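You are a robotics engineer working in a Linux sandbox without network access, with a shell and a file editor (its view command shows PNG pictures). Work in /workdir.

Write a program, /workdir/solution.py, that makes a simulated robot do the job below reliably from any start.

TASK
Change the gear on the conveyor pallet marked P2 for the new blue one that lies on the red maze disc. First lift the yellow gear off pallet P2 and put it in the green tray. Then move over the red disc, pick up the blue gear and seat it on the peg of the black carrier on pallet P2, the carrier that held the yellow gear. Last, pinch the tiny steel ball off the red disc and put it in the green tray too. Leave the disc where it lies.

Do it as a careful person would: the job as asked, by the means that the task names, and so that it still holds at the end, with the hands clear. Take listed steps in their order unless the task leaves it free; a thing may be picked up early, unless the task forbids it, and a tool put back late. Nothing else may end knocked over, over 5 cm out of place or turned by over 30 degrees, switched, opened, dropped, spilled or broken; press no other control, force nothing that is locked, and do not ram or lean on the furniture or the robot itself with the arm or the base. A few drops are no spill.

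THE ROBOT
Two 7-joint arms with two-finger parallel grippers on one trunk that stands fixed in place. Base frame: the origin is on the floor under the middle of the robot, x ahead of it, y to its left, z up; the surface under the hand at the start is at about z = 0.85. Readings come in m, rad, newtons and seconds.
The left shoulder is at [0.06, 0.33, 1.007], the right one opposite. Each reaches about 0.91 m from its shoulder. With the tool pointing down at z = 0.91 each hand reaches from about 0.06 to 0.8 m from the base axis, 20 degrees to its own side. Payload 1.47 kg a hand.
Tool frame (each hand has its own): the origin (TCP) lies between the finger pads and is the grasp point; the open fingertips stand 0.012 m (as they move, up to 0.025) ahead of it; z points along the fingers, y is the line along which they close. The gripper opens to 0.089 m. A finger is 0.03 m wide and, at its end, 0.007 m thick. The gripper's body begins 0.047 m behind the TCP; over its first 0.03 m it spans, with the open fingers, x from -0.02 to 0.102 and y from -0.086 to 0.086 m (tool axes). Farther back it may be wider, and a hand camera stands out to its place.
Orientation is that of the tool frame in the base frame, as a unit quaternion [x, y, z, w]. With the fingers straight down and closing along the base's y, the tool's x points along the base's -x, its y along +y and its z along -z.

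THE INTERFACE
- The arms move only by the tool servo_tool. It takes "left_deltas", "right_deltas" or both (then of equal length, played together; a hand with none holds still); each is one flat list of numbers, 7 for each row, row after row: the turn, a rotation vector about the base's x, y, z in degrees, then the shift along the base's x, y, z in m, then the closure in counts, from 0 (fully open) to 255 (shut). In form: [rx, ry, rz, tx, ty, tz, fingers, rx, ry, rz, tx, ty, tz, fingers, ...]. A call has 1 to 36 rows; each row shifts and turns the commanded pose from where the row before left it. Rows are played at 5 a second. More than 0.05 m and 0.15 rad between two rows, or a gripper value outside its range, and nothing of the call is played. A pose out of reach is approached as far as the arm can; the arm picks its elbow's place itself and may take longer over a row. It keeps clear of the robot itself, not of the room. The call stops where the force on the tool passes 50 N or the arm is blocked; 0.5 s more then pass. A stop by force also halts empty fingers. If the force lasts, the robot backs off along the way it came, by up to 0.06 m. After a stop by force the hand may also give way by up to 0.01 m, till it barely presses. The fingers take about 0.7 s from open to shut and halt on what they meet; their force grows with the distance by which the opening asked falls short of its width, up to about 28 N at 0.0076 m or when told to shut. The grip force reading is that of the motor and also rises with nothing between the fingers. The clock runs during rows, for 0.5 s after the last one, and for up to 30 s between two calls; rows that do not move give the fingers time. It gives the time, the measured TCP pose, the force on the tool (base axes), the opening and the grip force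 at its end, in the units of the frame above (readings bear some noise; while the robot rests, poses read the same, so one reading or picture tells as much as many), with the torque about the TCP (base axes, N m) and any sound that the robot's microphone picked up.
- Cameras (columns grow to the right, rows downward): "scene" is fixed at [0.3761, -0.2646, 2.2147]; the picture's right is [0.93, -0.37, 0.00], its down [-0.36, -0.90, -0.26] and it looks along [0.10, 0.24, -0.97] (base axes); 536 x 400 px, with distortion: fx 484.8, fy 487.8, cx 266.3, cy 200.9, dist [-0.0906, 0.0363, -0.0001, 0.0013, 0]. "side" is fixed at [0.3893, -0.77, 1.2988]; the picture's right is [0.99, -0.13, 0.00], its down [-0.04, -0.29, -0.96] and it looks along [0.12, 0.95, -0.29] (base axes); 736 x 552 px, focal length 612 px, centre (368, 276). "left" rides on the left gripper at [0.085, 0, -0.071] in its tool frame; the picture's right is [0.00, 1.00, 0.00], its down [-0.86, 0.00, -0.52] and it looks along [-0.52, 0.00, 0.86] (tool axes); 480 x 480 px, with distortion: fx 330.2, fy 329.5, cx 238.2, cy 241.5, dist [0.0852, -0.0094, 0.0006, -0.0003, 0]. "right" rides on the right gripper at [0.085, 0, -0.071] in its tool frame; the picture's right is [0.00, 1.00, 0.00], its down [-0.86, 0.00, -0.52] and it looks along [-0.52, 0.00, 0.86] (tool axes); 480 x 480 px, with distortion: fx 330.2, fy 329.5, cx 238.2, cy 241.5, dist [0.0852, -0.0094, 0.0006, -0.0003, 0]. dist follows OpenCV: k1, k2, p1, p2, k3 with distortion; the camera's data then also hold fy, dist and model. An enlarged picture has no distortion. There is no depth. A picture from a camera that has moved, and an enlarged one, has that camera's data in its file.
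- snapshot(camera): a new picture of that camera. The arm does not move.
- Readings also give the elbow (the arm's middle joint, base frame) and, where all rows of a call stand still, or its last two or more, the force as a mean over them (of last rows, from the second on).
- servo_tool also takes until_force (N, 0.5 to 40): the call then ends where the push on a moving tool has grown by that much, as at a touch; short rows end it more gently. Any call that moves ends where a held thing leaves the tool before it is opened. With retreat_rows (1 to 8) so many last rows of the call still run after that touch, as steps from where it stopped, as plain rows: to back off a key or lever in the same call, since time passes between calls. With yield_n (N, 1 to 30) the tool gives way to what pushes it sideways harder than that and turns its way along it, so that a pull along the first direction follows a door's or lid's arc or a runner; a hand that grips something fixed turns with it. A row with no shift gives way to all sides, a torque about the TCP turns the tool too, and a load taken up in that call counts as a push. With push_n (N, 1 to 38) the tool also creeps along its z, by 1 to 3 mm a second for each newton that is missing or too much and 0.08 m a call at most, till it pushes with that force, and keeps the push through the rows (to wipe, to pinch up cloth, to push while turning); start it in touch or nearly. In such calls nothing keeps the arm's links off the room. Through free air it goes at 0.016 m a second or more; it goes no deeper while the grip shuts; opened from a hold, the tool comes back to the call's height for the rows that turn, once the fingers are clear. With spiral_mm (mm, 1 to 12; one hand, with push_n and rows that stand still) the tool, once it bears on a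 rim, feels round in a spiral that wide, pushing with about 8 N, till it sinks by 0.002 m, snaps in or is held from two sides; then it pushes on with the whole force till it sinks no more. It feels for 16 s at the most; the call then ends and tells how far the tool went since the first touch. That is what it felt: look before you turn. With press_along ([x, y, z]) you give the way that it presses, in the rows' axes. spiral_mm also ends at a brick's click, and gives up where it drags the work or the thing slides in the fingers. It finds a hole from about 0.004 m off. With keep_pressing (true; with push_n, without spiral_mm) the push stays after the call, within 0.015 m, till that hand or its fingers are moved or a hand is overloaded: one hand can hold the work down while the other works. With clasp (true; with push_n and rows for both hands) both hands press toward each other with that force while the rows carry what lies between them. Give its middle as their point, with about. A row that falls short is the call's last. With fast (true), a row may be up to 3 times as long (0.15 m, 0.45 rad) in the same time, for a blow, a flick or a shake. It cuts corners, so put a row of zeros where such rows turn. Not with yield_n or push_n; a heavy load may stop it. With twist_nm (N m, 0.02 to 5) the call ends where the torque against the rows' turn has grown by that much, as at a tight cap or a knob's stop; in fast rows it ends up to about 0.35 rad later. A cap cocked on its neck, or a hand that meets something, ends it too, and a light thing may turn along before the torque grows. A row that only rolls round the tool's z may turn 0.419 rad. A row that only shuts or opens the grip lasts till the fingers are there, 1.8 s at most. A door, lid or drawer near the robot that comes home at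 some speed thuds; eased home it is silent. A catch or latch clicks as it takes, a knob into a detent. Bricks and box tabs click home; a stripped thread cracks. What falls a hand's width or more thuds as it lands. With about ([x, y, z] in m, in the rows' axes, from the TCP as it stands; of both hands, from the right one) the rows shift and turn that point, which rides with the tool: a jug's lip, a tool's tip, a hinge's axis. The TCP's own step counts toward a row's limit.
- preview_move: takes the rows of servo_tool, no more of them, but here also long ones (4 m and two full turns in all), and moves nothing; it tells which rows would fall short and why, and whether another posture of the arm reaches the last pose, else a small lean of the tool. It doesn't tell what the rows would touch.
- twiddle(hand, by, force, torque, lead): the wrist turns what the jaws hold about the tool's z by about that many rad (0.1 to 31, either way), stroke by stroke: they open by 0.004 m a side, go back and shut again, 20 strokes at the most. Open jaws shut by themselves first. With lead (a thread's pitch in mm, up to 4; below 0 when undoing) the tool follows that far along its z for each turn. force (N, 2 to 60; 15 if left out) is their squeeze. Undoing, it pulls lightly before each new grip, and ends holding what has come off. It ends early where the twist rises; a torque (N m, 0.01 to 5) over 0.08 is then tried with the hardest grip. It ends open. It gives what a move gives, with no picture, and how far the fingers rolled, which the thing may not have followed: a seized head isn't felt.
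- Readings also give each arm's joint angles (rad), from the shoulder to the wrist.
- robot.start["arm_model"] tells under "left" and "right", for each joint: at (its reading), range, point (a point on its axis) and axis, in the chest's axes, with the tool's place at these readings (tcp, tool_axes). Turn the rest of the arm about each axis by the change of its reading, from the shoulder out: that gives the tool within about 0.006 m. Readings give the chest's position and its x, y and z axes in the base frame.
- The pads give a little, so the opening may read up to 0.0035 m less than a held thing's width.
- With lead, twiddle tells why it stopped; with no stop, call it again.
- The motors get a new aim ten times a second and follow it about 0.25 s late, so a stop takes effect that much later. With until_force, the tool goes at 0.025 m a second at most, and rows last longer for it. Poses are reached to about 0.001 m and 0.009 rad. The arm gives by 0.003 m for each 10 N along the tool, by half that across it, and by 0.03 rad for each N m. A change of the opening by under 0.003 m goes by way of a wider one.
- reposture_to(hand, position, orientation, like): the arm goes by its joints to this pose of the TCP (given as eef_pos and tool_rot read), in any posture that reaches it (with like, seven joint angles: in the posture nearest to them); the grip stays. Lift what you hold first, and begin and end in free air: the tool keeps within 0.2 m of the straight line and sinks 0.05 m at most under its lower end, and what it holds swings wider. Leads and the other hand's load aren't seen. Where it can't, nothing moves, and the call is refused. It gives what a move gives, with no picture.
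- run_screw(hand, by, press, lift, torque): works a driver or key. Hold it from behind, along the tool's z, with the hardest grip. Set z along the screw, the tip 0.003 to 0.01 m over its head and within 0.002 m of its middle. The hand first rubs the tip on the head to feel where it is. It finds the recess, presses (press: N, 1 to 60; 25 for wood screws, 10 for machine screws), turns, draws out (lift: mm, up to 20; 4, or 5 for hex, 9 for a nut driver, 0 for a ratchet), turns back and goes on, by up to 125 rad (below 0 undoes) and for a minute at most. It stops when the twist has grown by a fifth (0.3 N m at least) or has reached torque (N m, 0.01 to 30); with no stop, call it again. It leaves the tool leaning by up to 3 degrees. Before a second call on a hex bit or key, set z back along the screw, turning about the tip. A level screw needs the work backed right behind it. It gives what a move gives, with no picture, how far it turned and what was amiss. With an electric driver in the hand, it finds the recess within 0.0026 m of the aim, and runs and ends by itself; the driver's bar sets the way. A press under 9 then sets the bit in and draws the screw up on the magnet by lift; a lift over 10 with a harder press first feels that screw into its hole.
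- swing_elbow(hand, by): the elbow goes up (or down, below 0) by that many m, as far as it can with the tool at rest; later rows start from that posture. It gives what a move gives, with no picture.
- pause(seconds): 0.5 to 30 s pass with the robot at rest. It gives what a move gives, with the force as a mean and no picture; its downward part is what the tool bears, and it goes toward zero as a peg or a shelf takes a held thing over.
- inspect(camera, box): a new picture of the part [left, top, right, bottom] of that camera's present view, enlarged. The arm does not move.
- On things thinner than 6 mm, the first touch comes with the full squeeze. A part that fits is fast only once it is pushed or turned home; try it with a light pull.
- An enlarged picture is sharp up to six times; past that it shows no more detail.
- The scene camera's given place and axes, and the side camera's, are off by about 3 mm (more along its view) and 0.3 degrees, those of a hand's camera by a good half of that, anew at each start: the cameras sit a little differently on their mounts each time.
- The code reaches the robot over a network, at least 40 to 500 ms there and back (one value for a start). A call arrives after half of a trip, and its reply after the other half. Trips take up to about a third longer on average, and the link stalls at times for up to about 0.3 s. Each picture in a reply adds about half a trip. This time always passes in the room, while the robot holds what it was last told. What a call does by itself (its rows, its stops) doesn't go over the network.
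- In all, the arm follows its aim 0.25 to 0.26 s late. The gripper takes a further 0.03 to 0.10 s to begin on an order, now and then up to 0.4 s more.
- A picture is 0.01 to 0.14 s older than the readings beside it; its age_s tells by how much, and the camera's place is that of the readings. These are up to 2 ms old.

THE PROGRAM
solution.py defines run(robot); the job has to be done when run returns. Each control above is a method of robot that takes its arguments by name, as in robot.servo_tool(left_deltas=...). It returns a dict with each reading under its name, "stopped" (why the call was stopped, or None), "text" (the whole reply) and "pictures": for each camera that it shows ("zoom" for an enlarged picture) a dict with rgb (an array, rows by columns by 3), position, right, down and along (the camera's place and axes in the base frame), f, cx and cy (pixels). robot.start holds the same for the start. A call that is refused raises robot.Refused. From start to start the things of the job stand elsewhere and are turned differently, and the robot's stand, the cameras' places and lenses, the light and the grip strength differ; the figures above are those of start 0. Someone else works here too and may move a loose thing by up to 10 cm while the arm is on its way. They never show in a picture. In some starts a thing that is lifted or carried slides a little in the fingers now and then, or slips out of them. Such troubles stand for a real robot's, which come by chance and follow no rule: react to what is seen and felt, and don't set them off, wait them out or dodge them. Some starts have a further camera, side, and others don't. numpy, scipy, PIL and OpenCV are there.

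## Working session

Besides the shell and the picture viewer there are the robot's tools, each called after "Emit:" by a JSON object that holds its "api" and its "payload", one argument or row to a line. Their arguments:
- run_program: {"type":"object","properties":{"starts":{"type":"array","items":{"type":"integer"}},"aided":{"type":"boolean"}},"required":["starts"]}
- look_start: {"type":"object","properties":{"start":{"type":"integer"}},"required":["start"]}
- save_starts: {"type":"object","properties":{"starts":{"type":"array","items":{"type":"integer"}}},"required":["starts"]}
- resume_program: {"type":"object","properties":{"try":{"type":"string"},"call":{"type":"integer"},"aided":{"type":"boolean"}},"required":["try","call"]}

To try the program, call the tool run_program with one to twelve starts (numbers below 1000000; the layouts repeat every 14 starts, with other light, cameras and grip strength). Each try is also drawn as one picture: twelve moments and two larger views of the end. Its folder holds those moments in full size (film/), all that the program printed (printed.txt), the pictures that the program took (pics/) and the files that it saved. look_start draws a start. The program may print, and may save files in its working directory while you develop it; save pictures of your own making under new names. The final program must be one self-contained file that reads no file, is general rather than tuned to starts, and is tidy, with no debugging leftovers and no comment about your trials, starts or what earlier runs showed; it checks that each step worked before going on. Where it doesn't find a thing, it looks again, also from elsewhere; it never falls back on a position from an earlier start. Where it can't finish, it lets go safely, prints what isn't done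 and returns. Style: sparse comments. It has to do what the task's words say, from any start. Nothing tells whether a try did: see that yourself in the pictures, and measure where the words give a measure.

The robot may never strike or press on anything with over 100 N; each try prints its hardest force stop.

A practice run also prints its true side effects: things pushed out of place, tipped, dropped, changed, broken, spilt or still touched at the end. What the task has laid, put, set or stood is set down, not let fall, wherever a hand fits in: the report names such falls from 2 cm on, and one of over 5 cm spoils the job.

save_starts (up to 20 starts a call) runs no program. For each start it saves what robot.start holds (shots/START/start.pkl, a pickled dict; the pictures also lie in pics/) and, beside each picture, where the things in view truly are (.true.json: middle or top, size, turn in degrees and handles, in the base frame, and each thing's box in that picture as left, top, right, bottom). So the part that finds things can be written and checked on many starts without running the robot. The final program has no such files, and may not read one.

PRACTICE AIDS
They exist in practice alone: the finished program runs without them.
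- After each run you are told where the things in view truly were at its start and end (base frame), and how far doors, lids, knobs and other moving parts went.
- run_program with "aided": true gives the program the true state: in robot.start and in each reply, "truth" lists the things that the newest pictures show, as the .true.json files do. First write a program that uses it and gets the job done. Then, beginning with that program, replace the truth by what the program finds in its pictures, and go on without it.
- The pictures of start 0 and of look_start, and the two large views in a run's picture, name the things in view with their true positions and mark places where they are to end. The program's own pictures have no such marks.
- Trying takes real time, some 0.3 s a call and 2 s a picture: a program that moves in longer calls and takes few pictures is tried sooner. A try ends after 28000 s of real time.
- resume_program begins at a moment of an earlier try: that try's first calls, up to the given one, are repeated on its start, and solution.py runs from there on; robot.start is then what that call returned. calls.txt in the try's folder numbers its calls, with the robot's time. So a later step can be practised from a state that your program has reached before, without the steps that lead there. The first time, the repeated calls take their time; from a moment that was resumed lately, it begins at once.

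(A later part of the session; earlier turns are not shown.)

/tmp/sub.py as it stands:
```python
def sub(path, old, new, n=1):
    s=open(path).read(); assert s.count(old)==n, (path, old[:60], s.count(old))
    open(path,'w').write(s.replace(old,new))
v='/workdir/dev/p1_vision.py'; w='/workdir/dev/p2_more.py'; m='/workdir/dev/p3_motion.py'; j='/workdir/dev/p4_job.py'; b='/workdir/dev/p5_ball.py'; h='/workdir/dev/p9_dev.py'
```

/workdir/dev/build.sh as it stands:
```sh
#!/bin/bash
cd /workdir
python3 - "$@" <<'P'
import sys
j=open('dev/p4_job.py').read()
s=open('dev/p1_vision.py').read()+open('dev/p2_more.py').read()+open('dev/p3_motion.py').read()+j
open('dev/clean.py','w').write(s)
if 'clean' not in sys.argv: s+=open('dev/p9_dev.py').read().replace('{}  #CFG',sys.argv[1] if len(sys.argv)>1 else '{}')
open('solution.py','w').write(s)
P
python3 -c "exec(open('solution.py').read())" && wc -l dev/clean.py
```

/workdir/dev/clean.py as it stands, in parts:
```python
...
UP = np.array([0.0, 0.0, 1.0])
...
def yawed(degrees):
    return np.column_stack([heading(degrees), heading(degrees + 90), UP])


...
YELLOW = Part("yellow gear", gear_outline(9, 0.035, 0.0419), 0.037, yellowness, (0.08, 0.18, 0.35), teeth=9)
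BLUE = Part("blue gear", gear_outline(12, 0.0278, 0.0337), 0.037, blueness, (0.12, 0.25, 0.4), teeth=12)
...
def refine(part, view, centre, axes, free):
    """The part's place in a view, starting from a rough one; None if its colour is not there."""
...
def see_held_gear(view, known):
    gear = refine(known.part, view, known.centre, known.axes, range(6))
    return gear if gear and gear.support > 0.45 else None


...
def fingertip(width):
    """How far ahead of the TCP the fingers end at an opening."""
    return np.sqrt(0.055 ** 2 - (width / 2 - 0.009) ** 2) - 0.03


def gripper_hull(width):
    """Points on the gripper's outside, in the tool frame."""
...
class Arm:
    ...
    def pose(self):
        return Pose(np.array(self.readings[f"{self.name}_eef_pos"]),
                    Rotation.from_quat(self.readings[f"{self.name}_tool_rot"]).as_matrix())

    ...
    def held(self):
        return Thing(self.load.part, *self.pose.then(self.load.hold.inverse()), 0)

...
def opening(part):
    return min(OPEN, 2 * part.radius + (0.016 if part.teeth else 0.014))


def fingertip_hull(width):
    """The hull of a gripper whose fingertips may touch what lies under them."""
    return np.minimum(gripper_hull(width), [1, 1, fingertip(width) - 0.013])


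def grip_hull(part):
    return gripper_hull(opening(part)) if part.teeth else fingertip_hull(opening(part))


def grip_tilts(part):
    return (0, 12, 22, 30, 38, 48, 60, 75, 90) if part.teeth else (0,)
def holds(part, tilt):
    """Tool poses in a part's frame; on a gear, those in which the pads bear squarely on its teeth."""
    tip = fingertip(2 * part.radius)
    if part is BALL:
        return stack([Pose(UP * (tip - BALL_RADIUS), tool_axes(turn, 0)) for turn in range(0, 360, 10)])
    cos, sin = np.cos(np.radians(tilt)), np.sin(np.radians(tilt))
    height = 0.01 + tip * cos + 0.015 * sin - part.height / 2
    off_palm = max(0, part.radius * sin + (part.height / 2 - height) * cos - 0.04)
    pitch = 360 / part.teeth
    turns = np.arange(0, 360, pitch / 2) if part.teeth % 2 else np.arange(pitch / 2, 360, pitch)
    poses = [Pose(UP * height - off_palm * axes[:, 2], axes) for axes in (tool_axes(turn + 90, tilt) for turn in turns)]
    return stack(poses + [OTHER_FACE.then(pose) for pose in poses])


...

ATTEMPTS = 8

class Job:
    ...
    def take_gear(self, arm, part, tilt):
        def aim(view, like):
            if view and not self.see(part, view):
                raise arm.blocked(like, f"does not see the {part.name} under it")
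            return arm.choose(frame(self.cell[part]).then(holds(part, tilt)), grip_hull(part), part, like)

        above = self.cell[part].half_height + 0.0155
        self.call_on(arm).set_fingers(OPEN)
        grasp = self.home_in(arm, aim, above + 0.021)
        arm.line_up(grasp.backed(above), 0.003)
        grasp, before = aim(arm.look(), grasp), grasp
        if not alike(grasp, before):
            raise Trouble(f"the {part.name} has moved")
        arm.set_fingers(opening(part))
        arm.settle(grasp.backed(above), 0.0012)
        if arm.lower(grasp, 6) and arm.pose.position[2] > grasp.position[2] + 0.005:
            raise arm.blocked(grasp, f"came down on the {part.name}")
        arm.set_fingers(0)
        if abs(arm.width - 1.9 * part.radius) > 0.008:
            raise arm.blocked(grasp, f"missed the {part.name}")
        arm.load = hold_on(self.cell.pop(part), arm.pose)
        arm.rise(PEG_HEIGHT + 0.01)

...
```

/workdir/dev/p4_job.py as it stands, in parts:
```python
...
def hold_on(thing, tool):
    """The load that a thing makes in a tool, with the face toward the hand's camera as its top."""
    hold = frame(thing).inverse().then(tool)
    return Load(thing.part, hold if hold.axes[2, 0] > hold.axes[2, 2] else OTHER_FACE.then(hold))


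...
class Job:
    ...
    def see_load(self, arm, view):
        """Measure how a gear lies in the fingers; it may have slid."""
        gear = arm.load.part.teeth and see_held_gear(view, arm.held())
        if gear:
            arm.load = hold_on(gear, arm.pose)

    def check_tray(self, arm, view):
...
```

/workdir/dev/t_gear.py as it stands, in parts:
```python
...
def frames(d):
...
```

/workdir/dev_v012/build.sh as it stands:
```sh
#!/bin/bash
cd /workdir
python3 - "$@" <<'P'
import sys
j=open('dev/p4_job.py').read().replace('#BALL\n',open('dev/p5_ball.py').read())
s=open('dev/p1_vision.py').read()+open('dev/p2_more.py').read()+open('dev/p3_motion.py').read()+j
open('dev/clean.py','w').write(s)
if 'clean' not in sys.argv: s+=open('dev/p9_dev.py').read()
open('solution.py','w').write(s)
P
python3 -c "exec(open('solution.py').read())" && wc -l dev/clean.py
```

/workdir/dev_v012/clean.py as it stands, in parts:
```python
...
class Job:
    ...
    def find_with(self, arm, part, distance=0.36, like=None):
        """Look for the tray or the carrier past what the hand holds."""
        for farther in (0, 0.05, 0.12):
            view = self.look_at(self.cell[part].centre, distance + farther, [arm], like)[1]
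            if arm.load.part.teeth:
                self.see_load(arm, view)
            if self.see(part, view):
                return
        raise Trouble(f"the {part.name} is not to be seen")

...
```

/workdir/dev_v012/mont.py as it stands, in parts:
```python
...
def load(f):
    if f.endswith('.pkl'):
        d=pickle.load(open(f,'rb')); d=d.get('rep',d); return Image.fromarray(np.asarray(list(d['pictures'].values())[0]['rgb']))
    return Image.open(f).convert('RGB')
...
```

```bash
cd /workdir; sed -n '331,$p' dev/p4_job.py; cat dev/p9_dev.py
```

```text
    def draw_from_wall(self, part):
        """Slide a gear to the tray's middle, where the fingers fit round it, with a fingertip in its bore."""
        gear = self.cell[part]
        shift = (self.cell[TRAY].centre - gear.centre) * [1, 1, 0]
        bore = gear.centre + gear.axes[:, 2] * (part.height / 2 - 0.004)
        axes = np.array([tool_axes(azimuth(shift) + side + turn, 25) for side in (-90, 90) for turn in (-30, -15, 0, 15, 30)])
        poses, hull = Pose(bore - axes @ [-0.013, 0, fingertip(0)], axes), gripper_hull(0)
        arm = min(self.arms, key=lambda arm: arm.rate(poses, hull, part).min())
        touch = arm.choose(poses, hull, part)
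        self.call_on(arm).set_fingers(0)
        arm.travel(touch.raised(0.05))
        arm.line_up(touch.raised(0.012))
        if not arm.lower(touch.raised(-0.012), 3, 0.002):
            raise arm.blocked(touch, f"did not meet the {part.name}")
        arm.play(arm.path(arm.pose, Pose(arm.pose.position + shift, touch.axes), 0.004), until_force=12)
        arm.rise(0.04)

    def hover_with_load(self, arm, spots, height, over_tray=False):
        def aim(view, like):
            if view:
                self.see_load(arm, view)
                if over_tray:
                    self.check_tray(arm, view)
            return arm.choose(placings(arm.load, spots()), grip_hull(arm.load.part), like=like)

        return self.home_in(arm, aim, height)

    def set_down(self, arm, spots, in_tray=False):
        goal = self.hover_with_load(arm, spots, TRAY.height + 0.022 if in_tray else 0.04, in_tray)
        arm.line_up(goal.raised(0.015), 0.003)
        if not arm.lower(goal.raised(-0.015), 3.5, 0.0025) or arm.pose.position[2] > goal.position[2] + 0.014:
            raise arm.blocked(goal, f"could not set the {arm.load.part.name} down")
        arm.let_go(opening(arm.load.part))

    def seat(self, arm):
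        def seated():
            return arm.pose.position[2] < goal.position[2] + PEG_HEIGHT / 2

        for _ in range(2):
            like = arm.choose(placings(arm.load, self.goals(BLUE)), grip_hull(BLUE)).axes
            self.find_with(arm, CARRIER, 0.21, like)
            goal = self.hover_with_load(arm, lambda: self.goals(BLUE), PEG_HEIGHT + ROOM_TO_TRAVEL + 0.003)
            arm.line_up(goal.raised(PEG_HEIGHT + 0.005), 0.0009)
            if arm.lower(goal.raised(-0.01), 6, 0.003) and not seated():
                arm.feel_for_hole()
            if seated():
                return arm.let_go(opening(BLUE))
            arm.rise(0.02)
        raise arm.blocked(goal, "does not get the blue gear onto the peg")

    def move(self, part):
        """Bring a part from wherever it lies to its place, and look at it there."""
        for _ in range(5):
            if part is BALL:
                self.find_ball()
            else:
                self.find(part)
            if part in self.placed and self.in_place(part):
                return
            self.placed.discard(part)
            if self.cell[TRAY].outside(self.cell[part].centre) < part.radius:
                self.find(TRAY)
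            plan = self.plan(part)
            if plan is None and part.teeth and self.in_tray(part):
                self.draw_from_wall(part)
                continue
            if plan is None:
                raise Trouble(f"no hand can bring the {part.name} to its place")
            arm, tilt, rest = plan
            if part is BALL:
                self.take_ball(arm)
            else:
                self.take_gear(arm, part, tilt)
            if rest is not None:
                self.set_down(arm, lambda: [rest])
                continue
            if part is BLUE:
                self.seat(arm)
            else:
                self.set_down(arm, lambda: self.goals(part), in_tray=True)
            self.placed.add(part)
        raise Trouble(f"the {part.name} does not come to rest in its place")

    # ---- checking

    def in_tray(self, part):
        tray, centre = self.cell[TRAY], self.cell[part].centre
        return tray.outside(centre) < -TRAY_WALL and centre[2] < tray.top - 0.015

    def in_place(self, part):
        thing, seat = self.cell[part], self.cell.seat
        if part is BLUE:
            return apart(thing.centre, seat) < 0.008 and abs(thing.foot - seat[2]) < 0.008 and thing.lean < 6
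        return self.in_tray(part) and thing.lean < 6

    # ---- the steps

    def survey(self):
        self.overview([YELLOW, BLUE, TRAY, DISC])
        self.find(TRAY)
        view = self.find(YELLOW)
        seat = self.cell[YELLOW].centre - UP * YELLOW.height / 2
        self.cell[CARRIER] = Thing(CARRIER, seat - UP * CARRIER.height / 2, yawed(carrier_direction(view, seat)), 0)
        for part in (DISC, BLUE):
            if part not in self.cell:
                self.find(part)

    def fit_blue(self):
        if BLUE not in self.placed:
            self.find(DISC)
        self.move(BLUE)

    def finish(self):
        """Clear the hands, and look once more at whatever no longer seems to be where it was left."""
        left = dict(self.cell)
        self.overview([YELLOW, BLUE])
        for part in (YELLOW, BLUE):
            if apart(self.cell[part].centre, left[part].centre) > 0.04:
                self.move(part)
        self.call_on(None)

    def free_hands(self):
        for arm in self.arms:
            if arm.load:
                self.set_down(arm, lambda: self.resting_places(arm.load.part))
            else:
                arm.set_fingers(min(OPEN, arm.width + 0.016))

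    def withdraw(self):
        self.free_hands()
        self.call_on(None)

    def do(self, step):
        """Carry out a step, trying again after setbacks; tells whether it worked."""
        for attempt in range(ATTEMPTS):
            try:
                if attempt:
                    self.free_hands()
                step()
                return True
            except (Trouble, self.robot.Refused) as trouble:
                print(f"Setback: {trouble}")
        return False


def run(robot):
    job = Job(robot)
    steps = [("find the gears, the tray and the disc", job.survey),
             ("put the yellow gear in the tray", lambda: job.move(YELLOW)),
             ("seat the blue gear on the peg", job.fit_blue),
             ("put the steel ball in the tray", lambda: job.move(BALL)),
             ("check the result with the hands clear", job.finish)]
    for index, (_, step) in enumerate(steps):
        if not job.do(step):
            job.do(job.withdraw)
            print("Not done:", "; ".join(name for name, _ in steps[index:]))
            return


# ================= development harness
import pickle as _pk, time as _tm, traceback as _tb
_run = run
NAMES = {YELLOW: '9-tooth gear', BLUE: '12-tooth gear', TRAY: 'passed-parts tray', DISC: 'maze disc', CARRIER: 'carrier', BALL: 'steel ball'}
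LOG = []
CFG = {}  #CFG
def log(*a):
    LOG.append(' '.join(str(x) for x in a)); open('log.txt', 'w').write('\n'.join(LOG) + '\n')
class Proxy:
    def __init__(s, r):
        s.r = r; s.start = r.start; s.Refused = r.Refused; s.T = {}; s.tag = ''; s.n = 0; s.last = r.start; s.note(r.start); s.calls = 0
        s.drops = 0; s.rng = np.random.default_rng(int(r.start['pictures']['scene']['rgb'][::7, ::7].sum()) + CFG.get('seed', 0)) if 'scene' in r.start['pictures'] else np.random.default_rng(0)
    def note(s, rep):
        for t in rep.get('truth', []) or []:
            old = s.T.get(t['name'])
            if old and 'centre' in t and t['name'] in NAMES.values() and np.linalg.norm(np.subtract(old['centre'], t['centre'])) > 0.004:
                log('      truth', t['name'], t['centre'], 'tilt', t.get('tilt'))
            s.T[t['name']] = t
    def __getattr__(s, name):
        f = getattr(s.r, name)
        def call(**k):
            if name == 'servo_tool' and CFG.get('drops', 0) > s.drops:
                hh = 'left' if 'left_deltas' in k else 'right'; d = np.reshape(k[hh + '_deltas'], (-1, 7)).copy()
                if d[0, 6] == 255 and CFG.get('wmin', .05) < s.last[hh + '_gripper_width'] < CFG.get('wmax', 1) and len(d) > 5 and 'until_force' not in k and s.rng.random() < CFG['p']:
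                    i = s.rng.integers(int(len(d) * CFG.get('from', 0)), len(d)); d = d[:i + 2]; d[i:, 6] = 0; s.drops += 1
                    r0 = f(**{hh + '_deltas': d.ravel().tolist()}); s.calls += 1; s.note(r0); log('FORCED DROP row', i, r0[hh + '_eef_pos'])
                    k = {hh + '_deltas': [0, 0, 0, 0, 0, .02, 0] * 2 + [0, 0, 0, 0, 0, 0, 255] * 6}
            rep = f(**k); s.calls += 1; s.note(rep)
            if name in ('snapshot', 'inspect'):
                s.n += 1
                _pk.dump({'rep': rep, 'T': dict(s.T), 'last': {a: b for a, b in s.last.items() if a not in ('pictures', 'truth')}}, open(f'p{s.n:02d}{s.tag}.pkl', 'wb'))
                log(f'   #{s.calls} picture {s.n}', name, k['camera'], s.tag); s.tag = ''
            elif 'time_s' in rep:
                h = 'left' if 'left_deltas' in k else 'right'
                d = np.reshape(k.get(h + '_deltas', [0] * 7), (-1, 7))
                err = (np.array(rep[h + '_eef_pos']) - s.last[h + '_eef_pos'] - d[:, 3:6].sum(0)) * 1e3
                A = Rotation.from_quat(rep[h + '_tool_rot']).as_matrix()
                ex = [f'{a}:{str(b)[:60]}' for a, b in rep.items() if not a.startswith(('left_', 'right_', 'chest', 'time_s', 'text', 'pictures', 'truth', 'right joints allow', 'left joints allow', 'stopped in')) and b]
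                log(f'   #{s.calls} t{rep["time_s"]}', h[0], f'{len(d)}r', rep[h + '_eef_pos'], f'az{tool_turn(A):.0f} tilt{np.degrees(np.arccos(min(1,-A[2,2]))):.0f}', 'err', err.round(1).tolist(), 'w', rep[h + '_gripper_width'],
                    'j', np.round(rep[h + '_joint angles'], 1).tolist(), 'F', rep[h + '_force'], {a: b for a, b in k.items() if 'deltas' not in a} or '', *ex)
                s.last = rep
            return rep
        return call
def _err(job, th):
    t = job.robot.T.get(NAMES[th.part])
    if not t: return np.round(th.centre, 4).tolist()
    c = np.array(t.get('centre', t.get('top'))) - (th.part is CARRIER) * UP * .0025
    return f'{np.round(th.centre,3).tolist()} err {np.round((th.centre - c) * 1e3, 1).tolist()}'
def _hook(name, after):
    f = getattr(Job, name)
    def g(self, *a, **k):
        t0 = _tm.process_time(); r = f(self, *a, **k); after(self, r, _tm.process_time() - t0, *a); return r
    setattr(Job, name, g)
def _seen(job, r, dt, part, view):
    th = job.cell.get(part)
    log(' see', part.name, r, *((_err(job, th), f'yaw {th.yaw:.0f} lean {th.lean:.1f} sup {th.support:.2f}') if r else ()), f'{dt:.1f}s')
_hook('see', _seen); _hook('see_roughly', _seen)
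def _load(job, r, dt, arm, view):
    if arm.load.part is BALL: return
    th = Thing(arm.load.part, *arm.pose.then(arm.load.hold.inverse()), 0)
    log(' load', _err(job, th), 'hold', np.round(arm.load.hold.inverse().position * 1e3, 1).tolist(), f'tilt {np.degrees(np.arccos(min(1,-arm.load.hold.axes[2,2]))):.1f}', 'cam', np.round(np.median(arm.fingertip_errors or [[0,0]],axis=0) * 1e3, 1).tolist())
_hook('see_load', _load)
_hook('plan', lambda job, r, dt, part: log('PLAN', part.name, r and (r[0].name, r[1], r[2]), f'{dt:.1f}s'))
_hook('scan_for_ball', lambda job, r, dt, *a: log(' scan', _err(job, r), f'sup {r.support:.2f}', f'{dt:.1f}s'))
_hook('see_ball', lambda job, r, dt, *a: log(' ball', r, _err(job, job.cell[BALL]), f'sup {job.cell[BALL].support:.2f}', f'{dt:.1f}s'))
_hook('draw_from_wall', lambda job, r, dt, part: log('DREW'))
_init = Trouble.__init__
def _ti(self, *a): log('TROUBLE', *a); _init(self, *a)
Trouble.__init__ = _ti
def run(robot):
    p = Proxy(robot)
    try: _run(p)
    except Exception: log(_tb.format_exc()); print(_tb.format_exc()[-700:])
    print('end', p.last['time_s'], 'pictures', p.n)
```

```bash
cd /workdir; ls runs | tail -8; grep -n " load " runs/013_start20/log.txt; grep -n " load " runs/013_start18/log.txt; cat dev/t_gear.py; cat dev/mont.py
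```

```text
012_start4
012_start8
013_start18
013_start20
013_start23
013_start24
013_start4
013_start8
33: load [0.483, 0.128, 0.909] err [-0.9, 0.2, -0.9] hold [-5.2, 0.0, 9.1] tilt 30.5 cam [-2.1, 0.1]
62: load [0.526, 0.286, 0.952] err [-0.9, -0.1, -0.5] hold [-7.1, -0.6, 21.2] tilt 11.8 cam [-0.0, -1.7]
67: load [0.528, 0.287, 0.964] err [-0.1, 0.4, 0.2] hold [-6.6, -0.7, 20.8] tilt 11.6 cam [-0.0, -1.7]
105: load [0.698, -0.203, 1.084] err [-2.1, -0.5, 13.6] hold [-8.0, -1.4, 14.5] tilt 30.1 cam [-2.4, -0.4]
110: load [0.784, -0.14, 1.063] err [-0.4, 0.5, 0.9] hold [-12.8, -0.4, 26.7] tilt 17.3 cam [-2.4, -0.4]
115: load [0.53, -0.238, 0.909] err [0.6, -0.2, -0.2] hold [-13.3, 0.3, 27.1] tilt 16.6 cam [-2.4, -0.4]
147: load [0.69, -0.184, 1.066] err [0.5, -0.1, 0.0] hold [-16.9, -0.5, 30.8] tilt 6.0 cam [-2.4, -0.3]
153: load [0.487, -0.32, 0.909] err [-0.6, -0.1, -0.5] hold [-17.6, -0.4, 30.9] tilt 5.4 cam [-2.4, -0.3]
209: load [0.685, -0.208, 1.072] err [-0.0, -0.0, -0.2] hold [-9.9, 0.1, 12.1] tilt 37.5 cam [-2.4, -0.1]
214: load [0.782, -0.142, 1.073] err [-0.4, 0.7, 0.1] hold [-11.0, -0.5, 12.3] tilt 35.4 cam [-2.4, -0.1]
59: load [0.513, 0.446, 0.966] err [0.8, 2.7, 0.6] hold [0.4, 2.6, 6.3] tilt 0.8 cam [-0.7, -2.3]
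95: load [0.65, -0.202, 1.077] err [0.9, 0.8, 1.0] hold [-13.4, -0.6, 23.7] tilt 17.9 cam [0.3, -1.9]
101: load [0.474, -0.325, 0.907] err [0.5, 0.2, -0.1] hold [-13.3, -0.9, 23.2] tilt 17.6 cam [0.3, -1.9]
137: load [0.65, -0.201, 1.079] err [1.0, 0.6, 0.5] hold [-12.5, -0.0, 20.8] tilt 16.8 cam [0.0, -2.3]
143: load [0.477, 0.118, 0.91] err [0.6, 0.9, 0.7] hold [-12.0, 0.3, 21.4] tilt 16.7 cam [0.0, -2.3]
175: load [0.646, -0.203, 1.085] err [0.8, 1.0, 0.5] hold [-11.3, -0.5, 13.1] tilt 23.0 cam [0.1, -2.1]
180: load [0.734, -0.144, 1.078] err [0.8, 0.8, 1.1] hold [-11.6, -0.0, 12.5] tilt 22.9 cam [0.1, -2.1]
import pickle,glob,re,sys,time,numpy as np
exec(open('/workdir/dev/clean.py').read())
def frames(d):
    errs={'left':[], 'right':[]}
    for f in sorted(glob.glob(d+'/p*.pkl'),key=lambda f:int(re.findall(r'p(\d+)',f.split('/')[-1])[0])):
        p=pickle.load(open(f,'rb')); k,pic=list(p['rep']['pictures'].items())[0]; l=p['last']
        if k not in errs: continue
        a=Arm(None,k,l,None); a.fingertip_errors=errs[k]
        if a.width>OPEN-.002:
            e=fingertip_errors(View(pic),*a.pose,a.width)
            if np.isfinite(e).all(): errs[k].append(e)
        yield f,a,a.view_of(pic),p['T']
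if __name__=='__main__':
  mode=sys.argv[1]
  for d in sys.argv[2:]:
    n=0
    for f,a,v,T in frames(d):
        for part,name in ((YELLOW,'9-tooth gear'),(BLUE,'12-tooth gear')):
            t=T.get(name)
            if not t or a.width<.087: continue
            c=np.array(t['centre']); tilted=3<t['tilt']<177
            if (mode=='tilted')!=tilted or np.linalg.norm(c-v.position)>.3 or not v.sees(v.project(c),40): continue
            t0=time.time(); g=see_gear(v,Thing(part,c+[.01,-.01,0],yawed(0),0))
            if tilted or g is None or g.lean>1 or g.support<.7:
                print(f[-22:],part.name[0],'tilt',t['tilt'],'yaw',t['yaw'],'->',g and f'err {np.round((g.centre-c)*1e3,1)} lean {g.lean:.0f} dir {azimuth(g.axes[:,2]):.0f} sup {g.support:.2f}',f'{time.time()-t0:.1f}s'); n+=1
        if n>=7: break
import sys,pickle
from PIL import Image
import numpy as np
def load(f):
    if f.endswith('.pkl'):
        d=pickle.load(open(f,'rb')); d=d.get('rep',d); return Image.fromarray(np.asarray(list(d['pictures'].values())[0]['rgb']))
    return Image.open(f).convert('RGB')
out,n,sc=sys.argv[1],int(sys.argv[2]),float(sys.argv[3])
ims=[load(f) for f in sys.argv[4:]]
ims=[i.resize((int(i.size[0]*sc),int(i.size[1]*sc)),Image.LANCZOS) for i in ims]
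w=max(i.size[0] for i in ims);h=max(i.size[1] for i in ims)
M=Image.new('RGB',(w*n,h*((len(ims)+n-1)//n)))
for k,i in enumerate(ims): M.paste(i,((k%n)*w,(k//n)*h))
M.save(out)
```

```bash
cd /workdir; cp -r dev dev_v013; cat > /tmp/e.py <<'E'
exec(open('/tmp/sub.py').read())
sub(w,'''    gear = refine(known.part, view, known.centre, known.axes, range(6))
    return gear if gear and gear.support > 0.45 else None
''','''    """A gear in the fingers, where it was or after a slide."""
    best = known._replace(support=0.45)
    for slide in (0, 0.008, 0.016):
        gear = refine(known.part, view, known.centre - slide * UP, known.axes, range(6))
        if gear and gear.support > best.support:
            best = gear
        if best.support > 0.62:
            break
    return best
''')
sub(j,'''        gear = arm.load.part.teeth and see_held_gear(view, arm.held())
        if gear:
            arm.load = hold_on(gear, arm.pose)
''','''        if arm.load.part.teeth:
            arm.load = hold_on(see_held_gear(view, arm.held()), arm.pose)
''')
E
python3 /tmp/e.py; dev/build.sh; cat > dev/t_held.py <<'E'
import sys
sys.argv=sys.argv
exec(open('/workdir/dev/t_gear.py').read().split("if __name__")[0])
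for d in sys.argv[1:]:
    for f,a,v,T in frames(d):
        if not .05<a.width<.083: continue
        part,name=(YELLOW,'9-tooth gear') if a.width>.072 else (BLUE,'12-tooth gear')
        t=T.get(name); c=np.array(t['centre'])
        if np.linalg.norm(c-a.pose.position)>.05: continue
        tilt=np.degrees(np.arccos(-a.pose.axes[2,2]))
        out=[]
        for dz in (0,.008,.016,.024):
            g=refine(part,v,c+UP*dz,yawed(t['yaw']),range(6))
            out.append(g and f'{np.linalg.norm(g.centre-c)*1e3:.1f}/{g.lean:.0f}/{g.support:.2f}')
        print(f[-18:],part.name[0],f'tilt {tilt:.0f} true lean',t['tilt'],out)
E
python3 dev/t_held.py runs/013_start20 runs/013_start18 runs/013_start4 runs/013_start8 runs/013_start23 runs/013_start24
```

```text
1286 dev/clean.py
13_start20/p07.pkl y tilt 30 true lean 0 ['1.3/0/0.64', '1.2/0/0.66', '1.2/0/0.67', '1.2/0/0.66']
13_start20/p11.pkl y tilt 12 true lean 1 ['1.1/1/0.85', '1.1/1/0.87', '1.1/1/0.89', '1.1/1/0.90']
13_start20/p12.pkl y tilt 12 true lean 0 ['0.5/0/0.86', '0.5/0/0.88', '0.5/0/0.90', '0.5/0/0.90']
13_start20/p18.pkl b tilt 30 true lean 14 ['0.4/13/0.78', '0.4/13/0.79', '0.4/13/0.80', '0.4/13/0.82']
13_start20/p19.pkl b tilt 30 true lean 14 ['1.0/13/0.68', '1.1/13/0.68', '1.0/13/0.73', '1.0/13/0.73']
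13_start20/p20.pkl b tilt 18 true lean 1 ['0.7/1/0.81', '0.7/1/0.82', '0.7/1/0.84', '20.7/1/0.18']
13_start20/p25.pkl b tilt 30 true lean 24 ['0.5/24/0.79', '0.5/24/0.79', '0.5/24/0.81', '0.5/24/0.82']
13_start20/p26.pkl b tilt 6 true lean 0 ['0.8/0/0.81', '0.8/0/0.80', '0.7/0/0.80', '15.4/2/0.15']
13_start20/p35.pkl b tilt 38 true lean 1 ['0.2/1/0.75', '0.2/1/0.74', '0.2/1/0.78', '0.3/1/0.79']
13_start20/p36.pkl b tilt 37 true lean 2 ['0.8/2/0.67', '0.8/2/0.69', '0.8/2/0.71', '0.8/2/0.72']
13_start18/p10.pkl y tilt 0 true lean 0 ['2.8/0/0.66', '2.9/0/0.67', '2.8/0/0.68', '23.6/5/0.09']
13_start18/p16.pkl b tilt 30 true lean 13 ['1.6/12/0.81', '1.7/12/0.81', '1.7/12/0.83', '1.7/12/0.84']
13_start18/p17.pkl b tilt 18 true lean 0 ['0.5/0/0.81', '0.6/0/0.82', '0.5/0/0.83', '18.4/1/0.17']
13_start18/p23.pkl b tilt 30 true lean 14 ['1.3/13/0.72', '1.3/13/0.72', '1.3/13/0.76', '1.3/13/0.79']
13_start18/p24.pkl b tilt 17 true lean 0 ['1.3/1/0.72', '1.4/1/0.74', '1.3/1/0.75', '1.3/1/0.75']
13_start18/p29.pkl b tilt 30 true lean 7 ['1.4/7/0.73', '1.4/7/0.74', '1.4/7/0.77', '10.5/10/0.20']
13_start18/p30.pkl b tilt 23 true lean 0 ['1.7/0/0.71', '1.7/0/0.73', '12.9/2/0.20', '22.9/5/0.17']
013_start4/p07.pkl y tilt 30 true lean 0 ['1.4/0/0.69', '1.4/0/0.71', '1.4/0/0.72', '1.4/0/0.74']
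013_start4/p11.pkl y tilt 22 true lean 0 ['0.7/1/0.68', '0.7/1/0.71', '0.7/1/0.72', '11.0/12/0.17']
013_start4/p18.pkl b tilt 30 true lean 0 ['0.4/0/0.77', '0.5/1/0.79', '0.4/1/0.81', '18.3/9/0.16']
013_start4/p19.pkl b tilt 30 true lean 0 ['0.6/1/0.74', '0.6/0/0.75', '0.6/0/0.77', '15.7/2/0.17']
013_start8/p07.pkl y tilt 12 true lean 0 ['0.8/0/0.65', '0.8/0/0.67', '0.8/0/0.71', '17.6/0/0.18']
013_start8/p13.pkl b tilt 12 true lean 0 ['1.6/1/0.65', '3.8/1/0.42', '12.6/1/0.21', '17.2/0/0.20']
013_start8/p14.pkl b tilt 12 true lean 1 ['1.0/1/0.65', '4.0/1/0.43', '10.4/1/0.26', '21.1/1/0.23']
13_start23/p09.pkl y tilt 12 true lean 0 ['1.0/1/0.66', '1.0/0/0.68', '1.8/0/0.43', '2.0/0/0.42']
13_start23/p15.pkl b tilt 12 true lean 0 ['0.9/1/0.66', '3.8/0/0.37', '14.9/1/0.18', '21.3/1/0.16']
13_start23/p16.pkl b tilt 11 true lean 0 ['0.5/1/0.67', '3.2/1/0.46', '11.2/0/0.27', '18.9/1/0.25']
13_start24/p07.pkl y tilt 30 true lean 0 ['1.3/0/0.65', '1.3/0/0.67', '1.3/0/0.68', '1.3/0/0.70']
13_start24/p11.pkl y tilt 22 true lean 0 ['0.8/0/0.69', '0.8/0/0.71', '0.8/0/0.72', '0.8/0/0.73']
13_start24/p17.pkl b tilt 30 true lean 0 ['0.4/0/0.77', '0.4/0/0.79', '0.4/0/0.81', '3.0/1/0.26']
13_start24/p18.pkl b tilt 30 true lean 0 ['0.4/0/0.73', '0.4/0/0.74', '0.4/0/0.76', '12.0/10/0.14']
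```

```bash
cd /workdir; cat > /tmp/e.py <<'E'
exec(open('/tmp/sub.py').read())
sub(w,"best = known._replace(support=0.45)","best = known._replace(support=0.5)")
sub(j,'''def fingertip_hull(width):
    """The hull of a gripper whose fingertips may touch what lies under them."""
    return np.minimum(gripper_hull(width), [1, 1, fingertip(width) - 0.013])


def grip_hull(part):
    return gripper_hull(opening(part)) if part.teeth else fingertip_hull(opening(part))
''','''def grip_hull(part):
    """The hull of the gripper round a part, less the fingertips' ends, which are meant to go close to the ground."""
    width = opening(part)
    return np.minimum(gripper_hull(width), [1, 1, fingertip(width) - (0.004 if part.teeth else 0.013)])
''')
sub(j,"height = 0.01 + tip * cos","height = 0.006 + tip * cos")
sub(j,"above = self.cell[part].half_height + 0.0155","above = self.cell[part].half_height + 0.0195")
sub(j,"ATTEMPTS = 8","ATTEMPTS = 12")
E
python3 /tmp/e.py; dev/build.sh "{'drops':2,'p':0.5,'seed':1}"; grep -n "fingertip_hull" dev/clean.py
```

```text
1283 dev/clean.py
```

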